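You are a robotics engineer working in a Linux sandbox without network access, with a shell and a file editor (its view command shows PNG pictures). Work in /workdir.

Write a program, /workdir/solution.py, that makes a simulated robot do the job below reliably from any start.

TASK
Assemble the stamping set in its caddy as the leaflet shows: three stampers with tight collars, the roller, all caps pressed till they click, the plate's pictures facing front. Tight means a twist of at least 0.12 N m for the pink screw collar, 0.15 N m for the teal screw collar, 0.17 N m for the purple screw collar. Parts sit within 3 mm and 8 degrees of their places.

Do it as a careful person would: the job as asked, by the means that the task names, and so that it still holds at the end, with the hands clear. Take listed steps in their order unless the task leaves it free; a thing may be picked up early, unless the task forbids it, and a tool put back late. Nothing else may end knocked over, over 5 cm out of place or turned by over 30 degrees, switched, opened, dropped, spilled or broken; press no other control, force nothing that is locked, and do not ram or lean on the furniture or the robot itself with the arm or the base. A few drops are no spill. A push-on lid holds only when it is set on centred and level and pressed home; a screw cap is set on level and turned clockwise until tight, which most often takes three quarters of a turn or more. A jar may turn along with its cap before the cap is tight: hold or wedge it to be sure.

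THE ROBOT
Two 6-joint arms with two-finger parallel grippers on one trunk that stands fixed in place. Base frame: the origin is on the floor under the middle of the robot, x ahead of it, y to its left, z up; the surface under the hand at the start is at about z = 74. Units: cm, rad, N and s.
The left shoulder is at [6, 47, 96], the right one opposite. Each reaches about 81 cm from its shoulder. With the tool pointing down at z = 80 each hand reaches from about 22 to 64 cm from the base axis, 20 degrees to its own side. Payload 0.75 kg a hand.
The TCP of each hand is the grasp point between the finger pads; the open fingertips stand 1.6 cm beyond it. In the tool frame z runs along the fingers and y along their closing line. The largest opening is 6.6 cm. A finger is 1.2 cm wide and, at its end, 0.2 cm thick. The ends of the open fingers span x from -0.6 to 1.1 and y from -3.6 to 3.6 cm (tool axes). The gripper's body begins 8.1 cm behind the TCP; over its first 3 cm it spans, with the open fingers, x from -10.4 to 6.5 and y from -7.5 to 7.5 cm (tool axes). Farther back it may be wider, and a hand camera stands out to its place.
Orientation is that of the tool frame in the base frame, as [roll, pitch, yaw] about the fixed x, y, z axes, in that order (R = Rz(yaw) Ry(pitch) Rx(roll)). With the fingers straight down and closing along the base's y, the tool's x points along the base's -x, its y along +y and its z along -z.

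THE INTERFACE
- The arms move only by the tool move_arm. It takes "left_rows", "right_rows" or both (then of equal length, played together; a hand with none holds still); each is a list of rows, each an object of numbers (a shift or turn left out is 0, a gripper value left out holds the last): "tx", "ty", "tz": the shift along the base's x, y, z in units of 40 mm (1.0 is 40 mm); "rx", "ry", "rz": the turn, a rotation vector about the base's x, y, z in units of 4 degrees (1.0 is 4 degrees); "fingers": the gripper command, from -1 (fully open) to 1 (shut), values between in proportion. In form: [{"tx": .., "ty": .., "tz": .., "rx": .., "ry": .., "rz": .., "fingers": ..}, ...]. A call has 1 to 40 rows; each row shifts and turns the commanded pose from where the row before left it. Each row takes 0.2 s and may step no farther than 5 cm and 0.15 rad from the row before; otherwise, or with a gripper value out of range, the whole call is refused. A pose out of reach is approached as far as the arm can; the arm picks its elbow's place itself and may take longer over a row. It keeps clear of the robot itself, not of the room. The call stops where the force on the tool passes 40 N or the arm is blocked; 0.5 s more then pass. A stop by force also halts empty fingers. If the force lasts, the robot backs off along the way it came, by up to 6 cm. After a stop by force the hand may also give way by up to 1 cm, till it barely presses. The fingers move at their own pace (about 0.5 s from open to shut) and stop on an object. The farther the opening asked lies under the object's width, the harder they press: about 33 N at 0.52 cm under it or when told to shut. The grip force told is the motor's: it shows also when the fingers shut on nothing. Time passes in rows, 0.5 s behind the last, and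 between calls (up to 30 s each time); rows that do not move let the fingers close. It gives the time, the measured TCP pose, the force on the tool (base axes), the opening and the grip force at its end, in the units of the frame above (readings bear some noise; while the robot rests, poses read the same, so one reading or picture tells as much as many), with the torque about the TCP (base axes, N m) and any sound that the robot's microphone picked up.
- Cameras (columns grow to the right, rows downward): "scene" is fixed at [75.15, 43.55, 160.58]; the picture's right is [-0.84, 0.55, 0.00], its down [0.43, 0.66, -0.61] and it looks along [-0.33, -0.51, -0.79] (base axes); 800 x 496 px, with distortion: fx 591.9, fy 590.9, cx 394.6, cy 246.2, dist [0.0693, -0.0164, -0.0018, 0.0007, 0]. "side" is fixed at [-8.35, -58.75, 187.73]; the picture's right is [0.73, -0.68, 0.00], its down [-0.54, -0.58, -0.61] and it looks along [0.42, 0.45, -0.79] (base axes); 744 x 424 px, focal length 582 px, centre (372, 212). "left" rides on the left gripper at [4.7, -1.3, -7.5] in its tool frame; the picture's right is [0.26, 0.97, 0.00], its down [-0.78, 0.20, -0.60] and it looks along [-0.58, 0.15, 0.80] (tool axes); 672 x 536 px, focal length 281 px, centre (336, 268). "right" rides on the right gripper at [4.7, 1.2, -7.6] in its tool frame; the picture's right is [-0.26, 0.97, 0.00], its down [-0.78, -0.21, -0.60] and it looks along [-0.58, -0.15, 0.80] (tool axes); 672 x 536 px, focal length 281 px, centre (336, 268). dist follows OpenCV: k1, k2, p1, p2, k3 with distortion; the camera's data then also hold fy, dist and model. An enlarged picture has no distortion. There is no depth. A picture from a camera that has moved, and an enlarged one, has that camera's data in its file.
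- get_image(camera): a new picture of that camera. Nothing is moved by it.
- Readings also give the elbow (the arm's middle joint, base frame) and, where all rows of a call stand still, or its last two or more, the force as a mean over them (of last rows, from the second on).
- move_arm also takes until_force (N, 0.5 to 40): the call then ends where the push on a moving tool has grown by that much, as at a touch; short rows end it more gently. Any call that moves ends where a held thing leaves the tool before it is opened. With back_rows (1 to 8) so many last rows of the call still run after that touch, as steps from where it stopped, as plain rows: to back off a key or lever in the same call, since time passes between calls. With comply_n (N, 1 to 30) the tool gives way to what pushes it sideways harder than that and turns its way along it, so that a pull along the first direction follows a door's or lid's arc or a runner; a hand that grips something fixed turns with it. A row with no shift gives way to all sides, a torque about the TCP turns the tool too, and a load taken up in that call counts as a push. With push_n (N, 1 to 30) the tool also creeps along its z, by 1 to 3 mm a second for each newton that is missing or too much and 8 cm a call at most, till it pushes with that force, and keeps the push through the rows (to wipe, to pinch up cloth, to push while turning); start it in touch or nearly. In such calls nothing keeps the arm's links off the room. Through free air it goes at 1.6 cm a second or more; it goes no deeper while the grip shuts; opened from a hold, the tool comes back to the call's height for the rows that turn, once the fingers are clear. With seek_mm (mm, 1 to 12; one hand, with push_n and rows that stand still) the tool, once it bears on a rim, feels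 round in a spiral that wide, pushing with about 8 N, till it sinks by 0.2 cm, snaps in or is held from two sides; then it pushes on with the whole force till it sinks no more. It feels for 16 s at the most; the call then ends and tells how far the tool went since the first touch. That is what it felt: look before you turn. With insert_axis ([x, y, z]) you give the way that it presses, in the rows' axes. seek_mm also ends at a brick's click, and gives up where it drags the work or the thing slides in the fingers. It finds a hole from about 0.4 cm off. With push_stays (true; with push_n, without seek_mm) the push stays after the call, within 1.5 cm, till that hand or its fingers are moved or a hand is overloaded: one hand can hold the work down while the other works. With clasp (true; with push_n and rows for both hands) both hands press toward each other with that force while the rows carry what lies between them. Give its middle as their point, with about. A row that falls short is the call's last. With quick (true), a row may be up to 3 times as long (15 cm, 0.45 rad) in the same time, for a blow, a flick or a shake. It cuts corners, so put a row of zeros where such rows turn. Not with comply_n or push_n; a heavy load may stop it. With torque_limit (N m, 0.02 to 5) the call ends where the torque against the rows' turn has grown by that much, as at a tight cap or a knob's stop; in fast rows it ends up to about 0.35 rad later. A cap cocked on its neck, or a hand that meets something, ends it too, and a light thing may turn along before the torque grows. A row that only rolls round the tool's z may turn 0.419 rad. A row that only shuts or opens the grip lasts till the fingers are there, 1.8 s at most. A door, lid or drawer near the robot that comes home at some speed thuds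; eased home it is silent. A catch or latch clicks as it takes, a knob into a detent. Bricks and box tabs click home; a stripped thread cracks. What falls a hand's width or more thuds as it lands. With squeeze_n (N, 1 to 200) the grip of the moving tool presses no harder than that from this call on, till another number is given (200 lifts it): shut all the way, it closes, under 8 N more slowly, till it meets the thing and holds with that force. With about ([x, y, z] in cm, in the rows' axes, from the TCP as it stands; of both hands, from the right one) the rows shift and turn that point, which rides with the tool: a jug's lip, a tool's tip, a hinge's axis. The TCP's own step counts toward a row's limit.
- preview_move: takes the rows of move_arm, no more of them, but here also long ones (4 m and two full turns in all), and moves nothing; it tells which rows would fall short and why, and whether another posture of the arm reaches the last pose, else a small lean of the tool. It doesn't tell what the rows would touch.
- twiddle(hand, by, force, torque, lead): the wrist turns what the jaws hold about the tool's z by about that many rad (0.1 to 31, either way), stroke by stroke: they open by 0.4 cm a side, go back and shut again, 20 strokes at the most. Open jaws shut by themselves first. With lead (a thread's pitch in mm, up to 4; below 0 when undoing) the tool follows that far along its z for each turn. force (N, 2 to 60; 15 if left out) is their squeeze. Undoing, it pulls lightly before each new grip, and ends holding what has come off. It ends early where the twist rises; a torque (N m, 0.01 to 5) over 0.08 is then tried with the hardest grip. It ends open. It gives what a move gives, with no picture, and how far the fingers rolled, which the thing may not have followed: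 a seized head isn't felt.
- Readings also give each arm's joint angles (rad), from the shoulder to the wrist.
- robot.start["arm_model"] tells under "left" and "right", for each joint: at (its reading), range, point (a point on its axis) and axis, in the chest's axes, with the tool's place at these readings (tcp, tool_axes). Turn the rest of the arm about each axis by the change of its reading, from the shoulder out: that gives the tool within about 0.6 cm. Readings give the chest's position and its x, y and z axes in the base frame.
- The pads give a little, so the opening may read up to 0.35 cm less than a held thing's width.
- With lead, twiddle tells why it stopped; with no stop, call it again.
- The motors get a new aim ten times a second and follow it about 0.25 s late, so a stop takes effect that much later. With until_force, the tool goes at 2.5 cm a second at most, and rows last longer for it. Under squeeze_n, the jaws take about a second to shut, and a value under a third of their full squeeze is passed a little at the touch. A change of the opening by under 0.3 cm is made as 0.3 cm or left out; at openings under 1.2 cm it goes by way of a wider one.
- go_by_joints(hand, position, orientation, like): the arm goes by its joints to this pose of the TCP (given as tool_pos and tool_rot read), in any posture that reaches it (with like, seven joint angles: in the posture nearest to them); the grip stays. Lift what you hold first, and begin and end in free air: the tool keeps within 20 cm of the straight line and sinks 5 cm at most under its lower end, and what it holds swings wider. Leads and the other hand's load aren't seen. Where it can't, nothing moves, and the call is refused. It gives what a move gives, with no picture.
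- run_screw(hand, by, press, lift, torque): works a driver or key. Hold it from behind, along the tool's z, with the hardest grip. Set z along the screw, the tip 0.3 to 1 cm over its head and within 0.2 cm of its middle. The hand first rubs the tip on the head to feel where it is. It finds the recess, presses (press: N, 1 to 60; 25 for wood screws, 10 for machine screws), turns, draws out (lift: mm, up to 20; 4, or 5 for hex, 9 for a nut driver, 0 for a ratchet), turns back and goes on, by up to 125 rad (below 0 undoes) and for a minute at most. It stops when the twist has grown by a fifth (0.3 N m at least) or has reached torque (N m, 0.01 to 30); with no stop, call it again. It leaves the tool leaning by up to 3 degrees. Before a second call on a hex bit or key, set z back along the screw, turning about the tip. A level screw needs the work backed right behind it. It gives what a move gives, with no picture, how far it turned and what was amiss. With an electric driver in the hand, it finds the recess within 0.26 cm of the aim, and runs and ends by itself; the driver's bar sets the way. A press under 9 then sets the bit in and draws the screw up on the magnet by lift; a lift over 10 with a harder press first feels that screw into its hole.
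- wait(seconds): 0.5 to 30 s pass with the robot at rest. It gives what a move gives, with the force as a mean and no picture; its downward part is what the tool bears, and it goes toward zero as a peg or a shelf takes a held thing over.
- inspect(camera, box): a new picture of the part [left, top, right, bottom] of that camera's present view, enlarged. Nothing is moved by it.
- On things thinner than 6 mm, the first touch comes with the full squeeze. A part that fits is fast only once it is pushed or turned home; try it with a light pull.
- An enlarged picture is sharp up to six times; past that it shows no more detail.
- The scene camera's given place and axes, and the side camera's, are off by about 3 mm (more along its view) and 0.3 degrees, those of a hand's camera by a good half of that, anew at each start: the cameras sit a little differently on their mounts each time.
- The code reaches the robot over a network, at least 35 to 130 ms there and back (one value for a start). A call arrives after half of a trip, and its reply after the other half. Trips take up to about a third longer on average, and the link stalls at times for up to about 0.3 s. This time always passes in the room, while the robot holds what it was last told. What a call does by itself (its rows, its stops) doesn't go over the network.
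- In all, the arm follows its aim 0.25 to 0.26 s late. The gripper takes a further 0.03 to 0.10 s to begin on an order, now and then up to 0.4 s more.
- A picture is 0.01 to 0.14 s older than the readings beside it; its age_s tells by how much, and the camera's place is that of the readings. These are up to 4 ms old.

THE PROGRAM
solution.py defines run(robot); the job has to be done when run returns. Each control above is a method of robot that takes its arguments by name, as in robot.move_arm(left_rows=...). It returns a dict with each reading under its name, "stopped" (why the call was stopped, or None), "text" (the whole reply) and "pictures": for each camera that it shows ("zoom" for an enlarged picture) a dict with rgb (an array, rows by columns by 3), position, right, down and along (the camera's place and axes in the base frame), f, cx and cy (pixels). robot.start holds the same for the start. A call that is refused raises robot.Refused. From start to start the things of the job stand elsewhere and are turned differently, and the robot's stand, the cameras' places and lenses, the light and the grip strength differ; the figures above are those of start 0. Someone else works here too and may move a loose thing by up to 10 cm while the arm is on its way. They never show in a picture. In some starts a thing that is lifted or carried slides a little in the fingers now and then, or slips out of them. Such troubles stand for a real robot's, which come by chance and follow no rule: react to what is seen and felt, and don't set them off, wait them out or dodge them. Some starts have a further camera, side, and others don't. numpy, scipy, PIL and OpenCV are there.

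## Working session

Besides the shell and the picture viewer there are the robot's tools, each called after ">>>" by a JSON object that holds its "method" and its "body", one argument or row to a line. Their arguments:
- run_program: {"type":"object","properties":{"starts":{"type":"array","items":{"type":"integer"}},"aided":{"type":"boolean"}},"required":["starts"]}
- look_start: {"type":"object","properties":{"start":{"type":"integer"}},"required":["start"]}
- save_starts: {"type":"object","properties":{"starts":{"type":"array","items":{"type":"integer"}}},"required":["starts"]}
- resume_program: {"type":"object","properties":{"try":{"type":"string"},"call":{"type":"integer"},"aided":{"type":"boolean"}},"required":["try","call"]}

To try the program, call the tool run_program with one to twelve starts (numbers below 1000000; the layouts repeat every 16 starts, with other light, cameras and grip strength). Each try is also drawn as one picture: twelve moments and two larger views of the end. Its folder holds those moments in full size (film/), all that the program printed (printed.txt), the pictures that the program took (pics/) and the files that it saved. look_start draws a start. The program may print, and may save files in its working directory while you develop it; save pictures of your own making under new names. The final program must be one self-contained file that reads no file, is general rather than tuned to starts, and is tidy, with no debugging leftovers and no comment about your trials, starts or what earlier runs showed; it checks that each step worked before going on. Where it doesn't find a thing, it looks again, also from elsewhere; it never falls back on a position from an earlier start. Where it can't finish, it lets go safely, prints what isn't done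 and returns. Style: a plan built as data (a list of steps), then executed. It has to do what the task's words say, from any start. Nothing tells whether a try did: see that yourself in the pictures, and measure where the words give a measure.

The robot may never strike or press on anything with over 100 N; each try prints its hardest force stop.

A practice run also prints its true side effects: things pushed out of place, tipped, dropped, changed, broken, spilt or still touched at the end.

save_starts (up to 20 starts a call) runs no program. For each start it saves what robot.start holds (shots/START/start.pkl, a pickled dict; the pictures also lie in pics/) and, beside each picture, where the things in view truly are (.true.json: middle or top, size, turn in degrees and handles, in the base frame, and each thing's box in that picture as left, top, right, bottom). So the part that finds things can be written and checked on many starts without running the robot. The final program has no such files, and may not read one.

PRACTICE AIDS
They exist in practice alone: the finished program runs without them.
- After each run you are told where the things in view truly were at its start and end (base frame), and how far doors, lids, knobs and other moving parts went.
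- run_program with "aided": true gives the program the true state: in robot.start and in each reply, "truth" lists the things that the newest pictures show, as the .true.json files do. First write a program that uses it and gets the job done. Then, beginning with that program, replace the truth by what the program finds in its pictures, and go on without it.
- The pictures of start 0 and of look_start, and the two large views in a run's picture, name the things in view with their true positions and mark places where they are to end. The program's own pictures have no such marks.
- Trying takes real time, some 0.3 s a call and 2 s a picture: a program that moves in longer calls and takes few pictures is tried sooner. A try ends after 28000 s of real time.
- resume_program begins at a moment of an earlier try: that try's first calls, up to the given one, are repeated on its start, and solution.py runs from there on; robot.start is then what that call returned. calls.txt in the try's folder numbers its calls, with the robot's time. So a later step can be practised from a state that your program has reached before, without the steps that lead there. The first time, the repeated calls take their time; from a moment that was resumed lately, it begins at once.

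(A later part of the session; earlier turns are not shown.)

```bash
cd /workdir; cat src/10_geometry.py src/20_arm.py src/50_hand.py
```

```text
"""Assembles the stamping set in its caddy.

Lengths are in cm, angles in rad, forces in N. A pose is a 4 x 4 matrix.
"""
import itertools
from collections import Counter
from dataclasses import dataclass, field, replace
from functools import partial

import cv2
import numpy as np
from scipy.spatial.transform import Rotation

# ---------------------------------------------------------------- geometry

X, Y, Z = np.eye(3)
DOWN = np.diag([-1.0, 1.0, -1.0, 1.0])
rad = np.radians
norm = np.linalg.norm
inv = np.linalg.inv


def unit(vector):
    return vector / np.maximum(norm(vector, axis=-1, keepdims=True), 1e-12)


def make_pose(position, rotation=np.eye(3)):
    position, rotation = np.asarray(position, float), np.asarray(rotation, float)
    pose = np.zeros(np.broadcast_shapes(position.shape[:-1], rotation.shape[:-2]) + (4, 4))
    pose[..., :3, :3], pose[..., :3, 3], pose[..., 3, 3] = rotation, position, 1.0
    return pose


def rotation_of(vector):
    vector = np.asarray(vector, float)
    return Rotation.from_rotvec(vector.reshape(-1, 3)).as_matrix().reshape(vector.shape + (3,))


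def turn(axis, angle):
    """Pose that turns about an axis through the origin."""
    return make_pose(np.zeros(3), rotation_of(np.asarray(angle, float)[..., None] * axis))


def shift(vector):
    return make_pose(vector)


def apply(pose, points):
    return points @ np.swapaxes(pose[..., :3, :3], -1, -2) + pose[..., None, :3, 3]


def nudge(pose, twist):
    """The pose shifted by twist[:3] and turned about its own origin by twist[3:]."""
    twist = np.asarray(twist, float)
    return make_pose(pose[..., :3, 3] + twist[..., :3], rotation_of(twist[..., 3:]) @ pose[..., :3, :3])


def twist_to(start, goal):
    """The twist that nudges start to goal."""
    change = goal[..., :3, :3] @ np.swapaxes(start[..., :3, :3], -1, -2)
    turned = Rotation.from_matrix(change.reshape(-1, 3, 3)).as_rotvec().reshape(change.shape[:-1])
    return np.concatenate([goal[..., :3, 3] - start[..., :3, 3], turned], -1)


def angle_between(a, b):
    return np.arccos(np.clip((unit(a) * unit(b)).sum(-1), -1, 1))


def heading(vector):
    return np.arctan2(vector[..., 1], vector[..., 0])


def compass(angle):
    """Level unit vectors with these headings."""
    return np.stack([np.cos(angle), np.sin(angle), np.zeros_like(angle)], -1)


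def wrap(angle, period=2 * np.pi):
    return (angle + period / 2) % period - period / 2


def set_upright(pose):
    """The rotation about the vertical that is nearest to the pose's."""
    return turn(Z, heading(pose[:3, 0]))[:3, :3]


def tool_frame(azimuth, tilt, roll=0.0):
    """Tool leaning by tilt from straight down, its fingers toward the azimuth."""
    return turn(Z, azimuth) @ turn(Y, -np.asarray(tilt)) @ DOWN @ turn(Z, roll)


class Trouble(Exception):
    """A step did not work out; the scene has to be looked at again."""


# A picture that makes no sense may also upset the fitting.
SETBACKS = (Trouble, ValueError, ArithmeticError, LookupError, cv2.error)


# ---------------------------------------------------------------- arm model

UPPER_ARM, FOREARM, HAND = np.hypot(30.0, 6.0), 30.0, 20.0
ELBOW_STRAIGHT = np.arctan2(6.0, 30.0)
WRIST_TO_TOOL = turn(Y, -np.pi / 2) @ DOWN
JOINT_LOW = np.array([-3.0, -1.75, ELBOW_STRAIGHT + 0.24, -2.0, 0.25, -2.9])
JOINT_HIGH = np.array([3.0, 1.19, 2.75, 2.0, 2.12, 2.9])
READ_JOINTS = [0, 1, 3, 4, 5, 6]
CALIBRATION_SPREAD = np.r_[0.02, 0.02, 0.02, 0.06, 0.03, 0.07, [0.004] * 6, [0.17] * 3, [0.003] * 3, 0.6, 0.6, 0.4]
UNMODELLED_SPREAD = np.r_[[0.07] * 3, [0.003] * 3]


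def chain(q):
    """Elbow, wrist and tool pose, all from the shoulder, at these joint angles."""
    yaw = turn(Z, q[..., 0])
    elbow = (yaw @ turn(Y, q[..., 1] + ELBOW_STRAIGHT - np.pi / 2))[..., :3, 0] * UPPER_ARM
    forearm = yaw @ turn(Y, q[..., 1] + q[..., 2] - np.pi / 2)
    wrist = elbow + forearm[..., :3, 0] * FOREARM
    tool = forearm @ turn(X, q[..., 3]) @ turn(Y, q[..., 4]) @ turn(X, q[..., 5]) @ WRIST_TO_TOOL
    tool[..., :3, 3] = wrist + tool[..., :3, 2] * HAND
    return elbow, wrist, tool


def joints_of(tool):
    """Joint angles for a tool pose from the shoulder; out of reach, the elbow is straight."""
    wrist = tool[..., :3, 3] - tool[..., :3, 2] * HAND
    stretch = ((wrist ** 2).sum(-1) - UPPER_ARM ** 2 - FOREARM ** 2) / (2 * UPPER_ARM * FOREARM)
    bend = np.arccos(np.clip(stretch, -1, 1))
    rise = (np.arctan2(wrist[..., 2], norm(wrist[..., :2], axis=-1))
            + np.arctan2(FOREARM * np.sin(bend), UPPER_ARM + FOREARM * np.cos(bend)))
    waist, shoulder, elbow = heading(wrist), np.pi / 2 - ELBOW_STRAIGHT - rise, bend + ELBOW_STRAIGHT
    forearm = turn(Z, waist) @ turn(Y, shoulder + elbow - np.pi / 2)
    rest = np.swapaxes(forearm, -1, -2) @ tool @ WRIST_TO_TOOL.T
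    return np.stack([waist, shoulder, elbow, np.arctan2(rest[..., 1, 0], -rest[..., 2, 0]),
                     np.arccos(np.clip(rest[..., 0, 0], -1, 1)),
                     np.arctan2(rest[..., 0, 1], rest[..., 0, 2])], -1)


def jacobian(q):
    step = 1e-5
    return twist_to(chain(q)[2], chain(q + step * np.eye(6))[2]).T / step


def gravity_torque(q):
    """Rough torque (N m) of the arm's own weight at each joint."""
    def energy(angles):
        elbow, wrist, tool = chain(angles)
        return 0.0981 * (0.85 * elbow[..., 2] + 1.45 * wrist[..., 2] + 8 * tool[..., 2, 2])
    step = 1e-4
    return (energy(q)[..., None] - energy(q[..., None, :] + step * np.eye(6))) / step


def lifted(q, angle):
    """Joint angles with the wrist raised about the shoulder by this angle and the tool turned as before."""
    tool = chain(q)[2]
    tool[..., :3, 3] += chain(q - angle * np.eye(6)[1])[1] - chain(q)[1]
    return np.clip(joints_of(tool), JOINT_LOW - 0.08, JOINT_HIGH + 0.03)


def within_limits(q):
    return ((q >= JOINT_LOW) & (q <= JOINT_HIGH)).all(-1)


class ArmModel:
    """Where a hand and its camera truly are, learnt from pictures of the caddy.

    The calibration holds the joints' zero errors, their give under the arm's weight,
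    the camera's error on its mount and a shift of the whole arm.
    """

    def __init__(self, shoulder, mount):
        self.shoulder, self.mount = shoulder, mount
        self.calibration = np.zeros(len(CALIBRATION_SPREAD))
        self.covariance = np.diag(CALIBRATION_SPREAD ** 2)
        self.sightings = []

    @property
    def calibrated(self):
        return len(self.sightings) >= 4

    def as_read(self, q):
        return shift(self.shoulder) @ chain(q)[2]

    def joints_as_read(self, pose):
        return joints_of(shift(-self.shoulder) @ pose)

    def tool(self, q, calibration=None):
        c = self.calibration if calibration is None else calibration
        true_q = q + c[..., :6] + c[..., 6:12] * gravity_torque(q)
        return shift(self.shoulder + c[..., 18:]) @ chain(true_q)[2]

    def camera_on_tool(self, calibration=None):
        return nudge(self.mount, (self.calibration if calibration is None else calibration)[..., 12:18])

    def solve(self, pose):
        c = self.calibration
        true_q = joints_of(shift(-self.shoulder - c[18:]) @ pose)
        q = true_q - c[:6] - c[6:12] * gravity_torque(true_q - c[:6])
        q[..., 2] = np.where(true_q[..., 2] > ELBOW_STRAIGHT + 0.05, q[..., 2], 0.0)
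        return q

    def camera(self, q):
        """Camera poses at joint angles q, and their slopes with the calibration."""
        step = 1e-5
        trials = self.calibration + step * np.eye(len(self.calibration) + 1, len(self.calibration), -1)
        poses = self.tool(q[..., None, :], trials) @ self.camera_on_tool(trials)
        slopes = twist_to(poses[..., :1, :, :], poses[..., 1:, :, :]) / step
        return poses[..., 0, :, :], np.swapaxes(slopes, -1, -2)

    def predict(self, q):
        """Camera pose at q and its covariance."""
        pose, slopes = self.camera(q)
        return pose, slopes @ self.covariance @ slopes.T + np.diag(UNMODELLED_SPREAD ** 2)

    def learn(self, q, camera, information):
        """Takes in a measured camera pose and fits the calibration anew."""
        weight = information @ inv(np.eye(6) + np.diag(UNMODELLED_SPREAD ** 2) @ information)
        self.sightings.append((q, camera, weight))
        angles, cameras, weights = map(np.array, zip(*self.sightings))
        prior = np.diag(CALIBRATION_SPREAD ** -2.0)
        for step in range(3):
            poses, slopes = self.camera(angles)
            errors = twist_to(poses, cameras)
            misfit = np.einsum('ni,nij,nj->n', errors, weights, errors)
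            trust = weights / (1 + (misfit / 30 if step else 0 * misfit))[:, None, None]
            self.covariance = inv(prior + np.einsum('nia,nij,njb->ab', slopes, trust, slopes, optimize=True))
            pull = np.einsum('nia,nij,nj->a', slopes, trust, errors) - prior @ self.calibration
            self.calibration = self.calibration + self.covariance @ pull


# ---------------------------------------------------------------- a hand

FULL_OPENING, FULL_SQUEEZE = 6.6, 200
PAD = np.array([0.45, 0.0, 0.9])
FINGERTIP = np.array([0.85, 0.0, 1.5])
# Sections of a finger in the tool frame: z, x from and to, inner and outer face beyond half the opening.
FINGER = np.array([(1.5, -0.15, 1.05, 0.0, 0.25), (-5.5, -2.2, 3.1, 0.5, 2.7), (-8.1, -2.2, 3.1, 0.5, 2.7)])
# The rail, the two camera blocks and the wrist: opposite corners in the tool frame.
GRIPPER_BOXES = np.array([[(-2.2, -7.5, -11), (3.1, 7.5, -8)], [(4.2, -2.4, -10.2), (6.5, 2.4, -7.9)],
                          [(-11.4, -2.5, -15), (-6, 2.5, -10.5)], [(-3.7, -3, -23), (2.5, 3, -11)]])
JOINT_STIFFNESS = np.array([150.0, 330.0, 220.0, 40.0, 85.0, 12.0])
ROW_KEYS, ROW_UNITS = ('tx', 'ty', 'tz', 'rx', 'ry', 'rz'), np.r_[[4.0] * 3, [rad(4.0)] * 3]


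def finger_corners(opening, side):
    return np.array([(x, side * (opening / 2 + y), z) for z, *sizes in FINGER for x in sizes[:2] for y in sizes[2:]])


def finger_points(opening):
    """Points all over both fingers, in the tool frame."""
    points = []
    for z in (1.5, 0.7, -0.3, -1.5, -3.0, -5.5, -8.1):
        _, back, front, inner, outer = (np.interp(-z, -FINGER[:, 0], column) for column in FINGER.T)
        points += [(x, side * (opening / 2 + y), z)
                   for x in np.linspace(back, front, 3) for y in (inner, outer) for side in (-1, 1)]
    return np.array(points)


def box_points(low, high):
    """Points on the faces of a box."""
    grid = np.array(list(itertools.product(*(np.linspace(a, b, int((b - a) / 3.1) + 2) for a, b in zip(low, high)))))
    return grid[(np.isclose(grid, low) | np.isclose(grid, high)).any(1)]


GRIPPER_BODY = np.concatenate([box_points(*box) for box in GRIPPER_BOXES])


def gripper_points(opening):
    return np.r_[finger_points(opening), GRIPPER_BODY]


def sticking(q):
    """Middle and half width of the band, from a joint's aim, in which friction lets it come to rest."""
    weight = gravity_torque(q)
    middle = np.array([0, 3.5, 8, 0, -1, 1]) + np.array([0, 1.84, 0, 13, 10, 0]) * weight
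    half = np.array([3, 4.5, 7.5, 3, 4, 3]) + np.array([0, 1.06, 0, 0, 0, 0]) * np.abs(weight)
    return middle / 1000, half / 1000


class Link:
    """The robot, its latest readings and the sounds heard so far."""

    def __init__(self, robot):
        self.robot, self.reading, self.sounds = robot, robot.start, []

    def call(self, control, **arguments):
        try:
            reply = getattr(self.robot, control)(**arguments)
        except self.robot.Refused as refusal:
            raise Trouble(f'{control} was refused: {refusal}') from refusal
        if 'left_tool_pos' in reply:
            self.reading = reply
        self.sounds += [line for line in reply.get('text', '').splitlines() if line.startswith('heard')]
        return reply

    def picture(self, camera, box=None):
        if box is None:
            return self.call('get_image', camera=camera)['pictures'][camera]
        return self.call('inspect', camera=camera, box=[int(round(v)) for v in box])['pictures']['zoom']


class Hand:
    """Moves one arm. Poses are true ones: the arm model stands between them and the readings.

    The intent is where the joints are meant to be. The aim, which the robot is told, lies beyond it
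    by their sag, by their friction (side says which way each last ran) and by the trim that landing finds.
    """

    def __init__(self, link, name):
        self.link, self.name, self.left = link, name, 1 if name == 'left' else -1
        start = link.reading
        shoulder = np.add(start['arm_model'][name]['point'][1], start['chest position'])
        picture = start['pictures'][name] if name in start['pictures'] else link.picture(name)
        self.model = ArmModel(shoulder, inv(self.read_pose) @ upright_pose(camera_of(picture)))
        self.intent = self.aim = self.q
        self.side, self.trim, self.fix = np.zeros(6), np.zeros(6), np.eye(4)
        self.part, self.hold, self.hold_score, self.bumped = None, None, 0.0, False
        self.parking, self.parked = None, False

    def reading(self, key):
        return np.array(self.link.reading[f'{self.name}_{key}'], float)

    @property
    def read_pose(self):
        return make_pose(self.reading('tool_pos'), Rotation.from_euler('xyz', self.reading('tool_rot')).as_matrix())

    @property
    def q(self):
        return self.model.joints_as_read(self.read_pose)

    @property
    def pose(self):
        return self.pose_at(self.q)

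    @property
    def opening(self):
        return float(self.reading('width'))

    def pose_at(self, q):
        return self.fix @ self.model.tool(q)

    def solve(self, pose):
        return self.model.solve(inv(self.fix) @ pose)

    def hulls(self, q):
        """Corners of convex bodies that enclose the gripper and the arm at these joint angles."""
        elbow, wrist, _ = chain(q)
        joints = self.model.shoulder + np.array([np.zeros(3), elbow, wrist])
        links = [np.r_[a + 5.5 * BOX_CORNERS, b + 5.5 * BOX_CORNERS] for a, b in zip(joints, joints[1:])]
        boxes = [box.mean(0) + BOX_CORNERS * (box[1] - box[0] + 2) / 2 for box in GRIPPER_BOXES]
        fingers = [finger_corners(self.opening, side) for side in (-1, 1)]
        return links + [apply(self.pose_at(q), body) for body in boxes + fingers]

    def send(self, aims, opening=None, **options):
        """Sends one row for each aim; after a stop the arm is left where it is."""
        for first in range(0, len(aims), 40):
            batch = chain(np.array([self.aim, *aims[first:first + 40]]))[2]
            rows = [dict(zip(ROW_KEYS, map(float, step))) for step in twist_to(batch[:-1], batch[1:]) / ROW_UNITS]
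            if opening is not None:
                rows[0]['fingers'] = float(np.clip(1 - 2 * opening / FULL_OPENING, -1, 1))
            stopped = self.link.call('move_arm', **{self.name + '_rows': rows}, **options)['stopped']
            self.aim = aims[first:first + 40][-1]
            if stopped:
                self.anchor()
                raise Trouble(stopped)

    def restate(self):
        """Tells the robot the aim anew, since rows tell only steps and their errors add up."""
        pose = self.model.as_read(self.aim)
        try:
            self.link.call('go_by_joints', hand=self.name, position=pose[:3, 3].tolist(),
                           orientation=Rotation.from_matrix(pose[:3, :3]).as_euler('xyz').tolist(),
                           like=self.reading('joint angles').tolist())
        except Trouble:
            return False
        return True

    def anchor(self):
        """Holds the arm where it is."""
        self.intent, self.side = self.q, np.zeros(6)
        self.aim = self.intent - sticking(self.intent)[0]
        if not self.restate():
            self.aim = self.q

    def aims_along(self, path, push):
        """Aims that take the joints along a path while the tool pushes down with this force."""
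        corners = np.array([self.intent, *path])
        fine = np.concatenate([np.linspace(a, b, int(np.abs(b - a).max() / 0.01) + 3)[1:]
                               for a, b in zip(corners, corners[1:])])
        sides = []
        for step in np.diff(fine, axis=0, prepend=corners[:1]):
            self.side = np.clip(self.side + step / 0.003, -1, 1)
            sides.append(self.side)
        self.intent = fine[-1]
        middle, half = sticking(fine)
        aims = fine - middle + np.array(sides) * half - self.trim
        return aims - np.array([jacobian(q)[2] for q in fine]) * push / 100 / JOINT_STIFFNESS if push else aims

    def rows_along(self, path, speed, spin=0.13, push=0.0):
        """The aims of rows that follow a path by at most speed cm and spin rad each."""
        aims = np.r_[self.aim[None], self.aims_along(path, push)]
        steps = twist_to(chain(aims[:-1])[2], chain(aims[1:])[2])
        effort = np.max([norm(steps[:, :3], axis=1) / speed, norm(steps[:, 3:], axis=1) / spin,
                         np.abs(np.diff(aims, axis=0)).max(1) / 0.2], 0)
        run = np.r_[0, np.cumsum(effort + 1e-9)]
        places = np.linspace(0, run[-1], int(np.ceil(run[-1])) + 1)[1:]
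        return list(np.array([np.interp(places, run, angles) for angles in aims.T]).T)

    def follow(self, path, speed=3.0, spin=0.13, push=0.0):
        aims = self.rows_along(path, speed, spin, push)
        self.parked = False
        self.send(aims + aims[-1:])

    def joints_for(self, poses):
        """Joint angles for poses; at a joint's limit the pads keep their place and the tool turns instead."""
        wanted = poses
        for _ in range(4):
            q = np.clip(self.solve(wanted), JOINT_LOW - 0.08, JOINT_HIGH + 0.03)
            reached = self.pose_at(q)
            wanted = shift((apply(poses, PAD[None]) - apply(reached, PAD[None]))[..., 0, :]) @ reached
        return q

    def glide(self, goal, speed=1.2, push=0.0):
        """Goes straight to a pose."""
        start = self.pose_at(self.intent)
        twist = twist_to(start, goal)
        count = int(max(norm(twist[:3]) / 0.7, norm(twist[3:]) / 0.08)) + 1
        self.follow(self.joints_for(nudge(start, np.linspace(0, 1, count + 1)[1:, None] * twist)), speed, 0.1, push)

    def rise(self, height):
        self.glide(shift(height * Z) @ self.pose_at(self.intent))

    def set_fingers(self, opening, squeeze=FULL_SQUEEZE):
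        self.send([self.aim] * 2, opening, squeeze_n=squeeze)

    def relax(self):
        """Stops pushing and pulling."""
        self.intent, self.side = self.q, np.zeros(6)
        self.follow([self.intent], 0.8)

    def land(self, goal, point=PAD, tolerance=0.06, tries=4, onward=(0, 0, -1.2, 0, 0, 0)):
        """Comes to a pose in free air till this point of the tool is there.

        The joints stick, so each try backs off and comes in with every joint running as it will for the onward twist.
        """
        target = self.joints_for(goal)
        way = np.linalg.solve(jacobian(target), onward)
        way *= min(1.0, 0.1 / np.abs(way).max())
        run_up = way + np.where(way < -1e-3, -1, 1) * np.maximum(0.012 - np.abs(way), 0)
        for attempt in range(tries):
            self.follow([target - run_up], 1.5, 0.1)
            self.follow([target - way / 2, target], 0.45, 0.03)
            error = (apply(self.pose, point[None]) - apply(goal, point[None]))[0]
            if norm(error[:2]) < tolerance and abs(error[2]) < 2.5 * tolerance:
                break
            if attempt < tries - 1:
                self.trim = np.clip(self.trim + (self.q - target) * (0.7 if attempt else 1.0), -0.03, 0.03)
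```

```bash
cd /workdir; cat src/55_planner.py src/60_rig.py
```

```text
# ---------------------------------------------------------------- choosing grasps

SPINS, LEANS = rad(np.arange(0, 360, 15)), rad(np.arange(-150, 151, 7.5))
MOST_TILT, FINGER_ROOM, REGRASP_COST = rad(62), 1.7, 7.0
JOINT_COMFORT = np.array([0.2, 0.2, 0.3, 0.8, 0.3, 0.4])


def opening_for(grip):
    return min(grip.width + FINGER_ROOM + 8 * abs(grip.skew), FULL_OPENING)


def lookout(tool, rise):
    """A pose this much higher than the tool's, from which its camera still sees what lay between the fingers."""
    return shift(rise * (1 + 0.5 * tool[..., 2, 2:3]) * Z) @ tool @ shift(-0.5 * rise * Z)


def squeeze_cost(room, least, ample, weight):
    return np.where(room < least, np.inf, weight * ramp(room, ample, least) ** 2)


def station_cost(scene, hand, tools, opening, rise, stack, carried=None, strained=False):
    """How bad it is to bring the tool straight down, from this high, to each of these poses.

    The parts of the stack are the ones worked on; the fingers may come close to them.
    Strained, the arm goes right up to its joints' limits and the camera's housing may graze the caddy.
    """
    tilts = np.arccos(np.clip(-tools[:, 2, 2], -1, 1))
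    costs = np.where(tilts > MOST_TILT, np.inf, 0.6 * (tilts / MOST_TILT) ** 2 + 4 * np.abs(tools[:, 2, 1]))
    outline, worst = gripper_points(opening), np.zeros(len(tools))
    give = 0.7 * strained * (outline[:, 0] > 6)
    for station in (tools, shift(0.4 * rise * Z) @ tools, shift(rise * Z) @ tools, lookout(tools, rise + 2)):
        alive = np.flatnonzero(np.isfinite(costs + worst))
        q = hand.model.solve(station[alive])
        cost = squeeze_cost((np.minimum(q - JOINT_LOW, JOINT_HIGH - q) + 0.032 * strained) / JOINT_COMFORT, 0, 1, 2.5).sum(1)
        reached = np.isfinite(cost)
        points = apply(station[alive[reached]], outline)
        cost[reached] += squeeze_cost((scene.over_ground(points, stack) + give).min(1), 0.1, 0.45 + 0.7 * strained, 3)
        cost[reached] += squeeze_cost(scene.to_obstacles(points, [carried, *stack], 1.6).min(1), 0.25, 1.6, 5)
        worst[alive] = np.maximum(worst[alive], cost)
    return costs + worst


def grasps_on(shape):
    """Tool poses in a part's frame, by grip, spin and lean, and what speaks against each."""
    poses, costs = [], []
    for grip in shape.grips:
        tools = shift(grip.height * Z + grip.aside * Y) @ tool_frame(SPINS[:, None], LEANS) @ shift(-PAD - grip.short * Z)
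        fits = shape_distance(shape, np.eye(4), apply(tools, finger_points(grip.width + 0.2))).min(-1) > 0
        if shape.kind == 'plate':
            fits &= np.abs(tools[..., 0, 1]) > 0.99
        poses.append(tools)
        costs.append(np.where(fits, grip.cost, np.inf))
    return np.array(poses), np.array(costs)


@dataclass(eq=False)
class Place:
    """Where a part may be put: its pose, how deep it sinks in there, on what, and the cost still to come."""
    pose: np.ndarray
    entry: float = 0.0
    stack: tuple = ()
    value: float = 0.0
    is_seat: bool = False


@dataclass
class Grasp:
    hand: Hand
    tool: np.ndarray
    grip: Grip
    rise: float


class Route:
    """Chooses the hand and the grasp that take a part to its seat, by way of rests on the board if need be."""

    def __init__(self, scene, hands, part, seats):
        self.scene, self.hands, self.part, self.places = scene, hands, part, list(seats)
        self.grasps, self.dislikes = grasps_on(part.shape)
        self.onward = np.min([self.fold(self.table(seat)) + seat.value for seat in seats], 0)

    def rise(self, place, grip):
        """How far the hand has to come up to clear the part, or for the part to come clear."""
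        top = apply(place.pose, self.part.shape.points)[:, 2].max()
        return max(top - apply(place.pose, grip.height * Z[None])[0, 2] + 1.6, place.entry + 0.6)

    def cost(self, hand, place, tools, grip):
        there = Part(self.part.name, self.part.shape, place.pose)

        def station(poses):
            return station_cost(self.scene, hand, poses, opening_for(grip), self.rise(place, grip),
                                (there, *place.stack), self.part)

        costs = station(tools)
        if place.is_seat:
            sight = unit(tools[:, :3, :3] @ (hand.model.mount[:3, 3] - PAD))
            costs += np.minimum(((np.arcsin(sight[:, 2]) - rad(38)) / rad(25)) ** 2, 2.5)
            costs += ramp(tools[:, 2, 0], 0, 0.5) + 1.5 * ramp(tools[:, 2, 2], -0.75, -0.45)
            if self.part.shape.kind == 'collar':
                for angle, most in ((-45, 3), (-80, 1)):
                    costs += np.minimum(station(place.pose @ turn(Z, rad(angle)) @ inv(place.pose) @ tools), most)
        return costs

    def table(self, place):
        """The cost of every hand and grasp for the part in this place."""
        costs = np.full((len(self.hands), *self.dislikes.shape), np.inf)
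        for (h, hand), (g, grip) in itertools.product(enumerate(self.hands), enumerate(self.part.shape.grips)):
            usable = np.isfinite(self.dislikes[g])
            costs[h, g][usable] = self.cost(hand, place, place.pose @ self.grasps[g][usable], grip)
        return costs

    def fold(self, costs):
        """The costs if the part may be put down with any spin that leaves it the same."""
        period = max(1, round(self.part.shape.symmetry / SPINS[1]))
        return np.tile(costs.reshape(*costs.shape[:2], -1, period, len(LEANS)).min(2), (len(SPINS) // period, 1))

    def free_spots(self):
        """A few spots on the board with the most room round them."""
        grid = np.array(list(itertools.product(np.arange(-17, 7, 1.5), np.arange(-28, 29, 2.0), [BOARD_TOP])))
        spots = apply(self.scene.board, grid)
        room = np.min([self.scene.to_obstacles(spots + Z, [self.part], 7.0), -self.scene.inset(CADDY_BOX, spots),
                       self.scene.inset(BOARD_BOX, spots) + 1], 0)
        chosen = []
        for index in np.argsort(-room):
            if room[index] > self.part.shape.radius + 1 and all(norm(spots[index] - spot) > 9 for spot in chosen):
                chosen.append(spots[index])
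        return chosen[:5]

    def add_rests(self, tilts):
        """Brings rests on the board into play, each valued by the cheapest way on from there."""
        shape, rests = self.part.shape, []
        for spot, tilt in itertools.product(self.free_spots(), tilts):
            for yaw in rad(np.arange(0, 360, 30)) if tilt else [0.0]:
                pose = shape.resting(spot, rad(tilt), yaw)
                points = apply(pose, shape.points)
                if min(self.scene.to_obstacles(points, [self.part]).min(), -self.scene.inset(CADDY_BOX, points).max(),
                       self.scene.inset(BOARD_BOX, points).min() + 0.5) > 0.8:
                    rests.append(Place(pose))
        tables = [self.table(rest) for rest in rests]
        for _ in range(3):
            for rest, table in zip(rests, tables):
                rest.value = (table + self.dislikes + self.onward).min() + REGRASP_COST * (1 if rest.pose[2, 2] > 0.9 else 1.3)
                self.onward = np.minimum(self.onward, self.fold(table) + rest.value)
        self.places += [rest for rest in rests if np.isfinite(rest.value)]

    def choose_grasp(self):
        """The best grasp for the part as it lies; a hand that is at work likes to stay as it is."""
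        place, shape = self.origin(), self.part.shape
        taking = self.table(place) + self.dislikes
        for h, hand in enumerate(self.hands):
            if not hand.parked and norm(hand.pose[:3, 3] - self.part.middle) < 15:
                turned = norm(twist_to(hand.pose, place.pose @ self.grasps)[..., 3:], axis=-1)
                taking[h] += np.minimum(2 * turned, 1.0) - 1.0
        if (taking + self.onward).min() > REGRASP_COST + 3 and all(place.is_seat for place in self.places):
            self.add_rests([tilt for tilt in shape.rests[:2] if tilt == 0 or place.pose[2, 2] < 0.7])
        totals = taking + self.onward
        if not np.isfinite(totals.min()):
            return self.strained_grasp(place)
        h, g, s, k = np.unravel_index(totals.argmin(), totals.shape)
        return Grasp(self.hands[h], place.pose @ self.grasps[g, s, k], shape.grips[g], self.rise(place, shape.grips[g]))

    def strained_grasp(self, place):
        """A grasp at the very limit of reach. It may come askew to a lying part, which the closing fingers then turn."""
        shape, axis = self.part.shape, place.pose[:3, 2]
        azimuths, tilts = (a.ravel() for a in np.meshgrid(rad(np.arange(0, 360, 5)), rad(np.arange(-60, 61, 1.5))))
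        skews = wrap(azimuths - heading(axis), np.pi) * (abs(axis[2]) < 0.7)
        there, options = Part(self.part.name, shape, place.pose), []
        for hand, grip in itertools.product(self.hands, shape.grips if shape.kind != 'plate' else []):
            heights = grip.height + (shape.height / 2 - grip.height) * np.abs(skews) / rad(100)
            tools = shift(apply(place.pose, heights[:, None] * Z) + 0.3 * Z) @ tool_frame(azimuths, tilts) @ shift(-PAD - 0.2 * Z)
            costs = station_cost(self.scene, hand, tools, FULL_OPENING, self.rise(place, grip), (there, *place.stack), self.part, True)
            costs += np.where(np.abs(skews) < rad(50), 3 * np.abs(skews), np.inf)
            best = costs.argmin()
            options.append((costs[best], Grasp(hand, tools[best], replace(grip, skew=skews[best]), self.rise(place, grip))))
        cost, grasp = min(options, key=lambda option: option[0], default=(np.inf, None))
        if not np.isfinite(cost):
            raise Trouble(f'no grasp takes the {self.part.name} to its place')
        return grasp

    def origin(self):
        """The part's present place; it may stand in a holder or sit askew in its seat."""
        seat = self.places[0]
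        if self.part.shape.alike(seat.pose, self.part.pose):
            return Place(self.part.pose, seat.entry, seat.stack, value=100.0)
        held_up = min(box_distance(*self.scene.fixture(box), self.part.pose[:3, 3]) for box in (PLATE_HOLDER, HANDLE_BLOCK))
        return Place(self.part.pose, 2.0 if held_up < 0.5 else 0.0, value=100.0)

    def choose_place(self, hand, grip, places):
        """The best of these places for the part as it is held, and the pose that it is to have there."""
        spins = turn(Z, np.arange(0, 2 * np.pi - 0.01, self.part.shape.symmetry or rad(7.5)))
        best = (np.inf, None, None)
        for place in sorted(places, key=lambda place: place.value):
            if place.value < best[0]:
                costs = self.cost(hand, place, place.pose @ spins @ inv(hand.hold), grip) + place.value
                if costs.min() < best[0]:
                    best = (costs.min(), place, place.pose @ spins[costs.argmin()])
        return best[1:]


def work_poses(scene, hand, spot, point, opening, stack):
    """Tool poses, by tilt and azimuth, that put a point of the tool on a spot, and their costs."""
    azimuths = heading(spot - hand.model.shoulder) + rad(np.arange(-90, 91, 7.5))
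    tools = shift(spot) @ tool_frame(azimuths, rad(np.arange(10, 41, 6))[:, None]) @ shift(-point)
    costs = station_cost(scene, hand, tools.reshape(-1, 4, 4), opening, 2.5, stack)
    return tools, costs.reshape(tools.shape[:2])


def choose_stroke(scene, hands, spot, opening, stack):
    """The hand, its first pose and the angle for clockwise strokes about the vertical through a spot."""
    options = []
    for hand in hands:
        tools, costs = work_poses(scene, hand, spot, PAD, opening, stack)
        for steps in (4, 6, 8, 10, 12, 14):
            worst = np.lib.stride_tricks.sliding_window_view(costs, steps + 1, axis=1).max(-1)
            tilt, last = np.unravel_index(worst.argmin(), worst.shape)
            options.append((worst.min() + 30 / steps, hand, tools[tilt, last + steps], steps * rad(7.5)))
    cost, *choice = min(options, key=lambda option: option[0])
    if not np.isfinite(cost):
        raise Trouble('no hand has room to turn the collar')
    return choice


def choose_press(scene, hands, spot, stack):
    """The hand and its pose for pressing a spot with the shut fingers."""
    options = []
    for hand in hands:
        tools, costs = work_poses(scene, hand, spot + 0.6 * Z, FINGERTIP, 0.0, stack)
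        options.append((costs.min(), hand, shift(-0.6 * Z) @ tools[np.unravel_index(costs.argmin(), costs.shape)]))
    cost, *choice = min(options, key=lambda option: option[0])
    if not np.isfinite(cost):
        raise Trouble('no hand has room to press the cap')
    return choice


# ---------------------------------------------------------------- moving about and looking

# Views for a hand: the pad's place in the caddy's frame, and the tool's tilt, roll and swing in degrees.
# They are given for the left hand and mirrored for the right.
CALIBRATION_VIEWS = (((-12, 10, 20), 10, 0, 0), ((-6, 6, 14), 25, -40, 10), ((-8, 12, 13), 10, 50, 0),
                     ((-2, 2, 13), 35, 0, -20), ((-8, 16, 13), 0, -80, 0), ((-10, 0, 13), 20, 40, 0))
SEARCH_VIEWS = (((-8, 22, 24), 15, -30, 0), ((2, 24, 22), 35, 0, 0), ((-4, 34, 18), 10, 0, 0),
                ((-16, 24, 22), 0, 60, 0), ((-16, 2, 24), 10, 0, 0), ((0, 4, 18), 30, 0, 0))
# A hand parks this far from its shoulder and this high, swung inward by one of these angles.
PARKING_REACH, PARKING_HEIGHT, PARKING_ANGLES = 27.5, 104.0, (71, 20, 0)
TABLE_SPOTS = np.array(list(itertools.product(range(26, 70, 2), range(-44, 36, 2), [TABLE_HEIGHT + 2])))
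FIXED_CAMERA_DOUBT = np.diag([0.4] * 3 + [0.006] * 3)


class Rig:
    """The two hands and the cameras in the scene."""

    def __init__(self, robot):
        self.link = Link(robot)
        self.hands = [Hand(self.link, name) for name in ('left', 'right')]
        self.fixed_cameras = [name for name in ('scene', 'side') if name in robot.start['pictures']]
        self.scene, self.finder, self.fixed_poses, self.gains = None, None, {}, {}

    def prepare(self):
        """Finds the caddy, calibrates both arms on it and finds the parts."""
        caddy = self.search_caddy()
        self.scene = Scene(caddy)
        self.finder = Finder(self.scene)
        views = self.tour(CALIBRATION_VIEWS)
        if not all(hand.model.calibrated for hand in self.hands):
            views += self.tour(SEARCH_VIEWS + CALIBRATION_VIEWS)
        self.scene.leaflet = find_leaflet(views, caddy)
        self.survey(self.overview() + [views])

    def parking_poses(self, hand):
        """The poses in which a hand may park, first those that hide least of the table from the fixed cameras."""
        def hidden(pose):
            shares = []
            for picture in (self.link.robot.start['pictures'][camera] for camera in self.fixed_cameras):
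                view = View(picture, camera_of(picture))
                for hull in hand.hulls(hand.joints_for(pose)):
                    view.hide(hull, 1)
                shares.append(view.sample(1 - view.clear, view.project(TABLE_SPOTS)).mean())
            return round(10 * (shares[0] + sum(shares)))

        foot = np.r_[hand.model.shoulder[:2], PARKING_HEIGHT]
        azimuths = -hand.left * rad(PARKING_ANGLES)
        return sorted(shift(foot + PARKING_REACH * compass(azimuths)) @ tool_frame(azimuths, 0.0), key=hidden)

    def search_caddy(self):
        """Parks the hands so that a fixed camera sees the caddy, and gives its pose."""
        for hand in self.hands:
            hand.anchor()
            hand.set_fingers(FULL_OPENING)
        for poses in zip(*map(self.parking_poses, self.hands)):
            for hand, pose in zip(self.hands, poses):
                hand.follow([hand.joints_for(pose)])
                hand.parking, hand.parked = pose, True
            for camera in self.fixed_cameras:
                caddy = find_caddy(self.fixed_view(camera))
                if caddy is not None:
                    return caddy
        raise Trouble('the caddy is not to be seen')

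    def travel(self, hand, goal):
        """Goes by the joints to a pose, rising on the way as little as keeps the hand and its load clear."""
        for other in self.hands:
            if other is not hand:
                self.park(other)
        self.swing(hand, goal)

    def park(self, hand):
        if not hand.parked:
            self.swing(hand, hand.parking)
            hand.parked = True

    def swing(self, hand, goal):
        points, wanted = gripper_points(hand.opening), 4.5
        if hand.part:
            points, wanted = np.r_[points, apply(hand.hold, hand.part.shape.points[::3])], 2.0
        hand.fix, hand.trim = np.eye(4), 0.3 * hand.trim
        ends = np.array([hand.intent, hand.joints_for(goal)])
        for lift in np.arange(0, 0.5, 0.03):
            high = lifted(ends, lift)
            swept = apply(hand.model.tool(np.linspace(*high, 30)), points)
            if min(self.scene.to_obstacles(swept, [hand.part], wanted).min(), self.scene.over_ground(swept).min()) >= wanted:
                break
        for corner, speed in ((high[0], 2.0), (high[1], 3.0), (ends[1], 2.0)):
            if np.abs(corner - hand.intent).max() > 0.002:
                hand.follow([corner], speed)
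        hand.restate()

    def hide_arms(self, view, hands, margin):
        for hand in hands:
            for hull in hand.hulls(hand.q):
                view.hide(hull, margin)

    def balance(self, camera, view, may_learn=False):
        """Takes a camera's colour cast out of its view; the cast is learned from the caddy."""
        if may_learn and self.gains.get(camera) is None:
            self.gains[camera] = white_balance(view, self.scene.caddy)
        if self.gains.get(camera) is not None:
            view.balance(self.gains[camera])

    def fixed_view(self, camera):
        picture = self.link.picture(camera)
        view = View(picture, self.fixed_poses.get(camera, upright_pose(camera_of(picture))))
        self.hide_arms(view, self.hands, 1)
        return view

    def tiles(self, camera):
        """Enlarged views of the board and the table round it."""
        whole, tiles = self.fixed_view(camera), []
        if camera in self.fixed_poses:
            self.follow_caddy(whole, 0.02 * FIXED_CAMERA_DOUBT, 1.5)
        elif self.register(whole, FIXED_CAMERA_DOUBT, untouched=True, least=0.5):
            self.fixed_poses[camera] = whole.pose
        self.balance(camera, whole, may_learn=True)
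        for x, y in itertools.product((-17, 8), (-29, 0, 29)):
            pixels = whole.project(apply(self.scene.board, np.array([x, y, 0]) + BOX_CORNERS * [15, 18, 3.2]))
            low, high = np.maximum(pixels.min(0), 0), np.minimum(pixels.max(0), whole.clear.shape[::-1])
            if (high - low).min() > 20:
                tiles.append(View(self.link.picture(camera, np.r_[low, high]), whole.pose))
                self.hide_arms(tiles[-1], self.hands, 3)
                self.balance(camera, tiles[-1])
        return tiles

    def free_of_parts(self, view):
        mask = view.clear.copy()
        self.scene.cover(view, self.scene.standing(), 0.25, mask)
        for box in (PLATE_HOLDER, HANDLE_BLOCK):
            self.scene.cover_box(view, self.scene.fixture(box), 0.2, mask)
        return mask

    def register(self, view, doubt, untouched=False, least=LEAST_SUPPORT):
        """Corrects a view's pose, off by the doubt's twists, by the caddy; gives the fit if it holds."""
        mask = self.free_of_parts(view)
        fit = fit_caddy(view, self.scene.caddy, doubt, mask, untouched)
        if not untouched and fit.count > 45 and fit.support < 0.8 and self.follow_caddy(view, doubt, 0.5):
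            fit = fit_caddy(view, self.scene.caddy, doubt, mask)
        if fit.count < 25 or fit.support < least:
            return None
        view.pose, view.registered = self.scene.caddy @ inv(fit.pose) @ view.pose, True
        return fit

    def follow_caddy(self, view, doubt, reach):
        """Looks whether the caddy has slid, by about this reach."""
        freedom = np.c_[doubt, sliding_freedom(view, self.scene.caddy, reach)]
        fit = fit_caddy(view, self.scene.caddy, freedom, self.free_of_parts(view))
        slid = fit.count > 45 and fit.support > SURE_SUPPORT and norm(twist_to(fit.pose, self.scene.caddy) * [1, 1, 0, 0, 0, 12]) > 0.25
        if slid:
            self.scene.slide_caddy(fit.pose)
        return slid

    def look(self, hand):
        """A view from a hand's camera; where it shows the caddy, it also tells where the hand truly is."""
        picture, q = self.link.picture(hand.name), hand.q
        pose, covariance = hand.model.predict(q)
        view = View(picture, pose)
        for side in (-1, 1):
            view.hide(apply(hand.model.tool(q), finger_corners(hand.opening, side)), 6)
        self.hide_arms(view, [other for other in self.hands if other is not hand], 3)
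        if hand.part:
            hand.part.pose = hand.model.tool(q) @ hand.hold
        untouched = not any(part.pose is not None for part in self.scene.parts.values())
        fit = self.register(view, np.linalg.cholesky(covariance), untouched, SURE_SUPPORT if untouched else LEAST_SUPPORT)
        if fit:
            hand.model.learn(q, view.pose, fit.information)
        self.balance(hand.name, view, may_learn=view.registered)
        hand.fix = view.pose @ inv(hand.model.predict(q)[0])
        if hand.part:
            hand.part.pose = hand.pose @ hand.hold
        return view

    def tour(self, stations):
        views = []
        for hand in self.hands:
            for place, tilt, roll, swing in stations:
                spot = apply(self.scene.board, np.array([place]) * [1, hand.left, 1])[0]
                azimuth = heading(spot - hand.model.shoulder) + rad(swing) * hand.left
                pose = shift(spot) @ tool_frame(azimuth, rad(tilt), rad(roll) * hand.left) @ shift(-PAD)
                if within_limits(hand.model.solve(pose)):
                    self.travel(hand, pose)
                    known, view = len(hand.model.sightings), self.look(hand)
                    if hand.model.calibrated or len(hand.model.sightings) > known:
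                        views.append(view)
        return views

    def overview(self):
        """The enlarged views of each fixed camera, with both hands out of the way."""
        for hand in self.hands:
            self.park(hand)
        return [self.tiles(camera) for camera in self.fixed_cameras]

    def survey(self, groups):
        """Checks that the loose parts are where they were, and searches for those that are not."""
        loose = [part for part in self.scene.parts.values() if not part.placed]
        for part in loose:
            if part.pose is not None:
                part.score = self.finder.confirm(sum(groups, []), part, part.pose).score
        self.finder.search(groups, loose)
        if any(part.pose is None or part.score < LEAST_SCORE + 0.08 for part in loose):
            self.finder.search([self.tour(SEARCH_VIEWS), *groups], loose)
        for part in loose:
            if part.pose is None and part.berths:
                part.pose = part.berths[-1]

    def locate(self, hand, part):
        """Measures a loose part from close by; if it has been moved, looks for it round there."""
        view, was = self.look(hand), part.middle
        sighting = self.finder.identify(view, part, was, 2.0, thorough=True)
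        unchanged = self.finder.fit_resting(view, part, part.pose, 1.0)
        if unchanged.score + (0.35 if part.pose[2, 2] > 0.9 else 0.15) * max(part.score - 0.4, 0) > sighting.score:
            sighting = unchanged
        if sighting.score < FAIR_SCORE:
            part.pose = None
            elsewhere = [self.finder.identify(view, part, seed, 1.5 + 0.35 * part.shape.height, thorough=True)
                         for seed in self.finder.seeds(view, part.shape.colour) if norm(seed - was) < 14]
            sighting = max([sighting] + [s for s in elsewhere if s.score > FAIR_SCORE], key=lambda s: s.score)
        if sighting.score < LEAST_SCORE:
            raise Trouble(f'the {part.name} is not where it was')
        part.pose, part.score = sighting.pose, max(sighting.score, part.score * (sighting is unchanged))

    def measure_held(self, hand, view, grounded=False):
        """Measures how a part sits in the fingers; it may have slid, or nodded about the line between the pads."""
        part, tool = hand.part, hand.pose
        axis, closing, pad = part.pose[:3, 2], tool[:3, 1], apply(tool, PAD[None])[0]
        crop = self.finder.close_window(view, part, part.pose)

        def fit(shifts, nod, reach, nodded=0.0):
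            spin = 0.0 if part.shape.kind != 'barrel' else 0.12 if grounded else 0.03
            turns = np.c_[closing * nod, axis * spin, np.cross(axis, closing) * (0.04 if grounded else 0.012)]
            freedom = np.block([[shifts, np.zeros((3, 3))], [np.zeros((3, 3)), turns]])
            return self.finder.refine(crop, part, shift(pad) @ turn(closing, nodded) @ shift(-pad) @ part.pose, freedom, reach, pad)

        sighting = fit(np.diag([0.2, 0.2, 0.06]), 0.05, 0.45) if grounded else fit(tool[:3, :3] * 0.05, 0.025, 0.25)
        if grounded or sighting.score < hand.hold_score - 0.03:
            free = grounded or hand.bumped
            nods = (0.0, -0.25, 0.25) if free and part.shape.kind != 'plate' else (0.0,)
            slid = max((fit(tool[:3, :3] * [0.3, 0.1, 0.3], 0.12 if free else 0.05, 0.6, nod) for nod in nods), key=lambda s: s.score)
            sighting = slid if slid.score > sighting.score + (0.05 if hand.bumped else 0.09) else sighting
        if sighting.score > 0.3:
            part.pose, hand.hold = sighting.pose, inv(tool) @ sighting.pose
        hand.hold_score = max(sighting.score, 0.0 if grounded else hand.hold_score)
        return sighting
```

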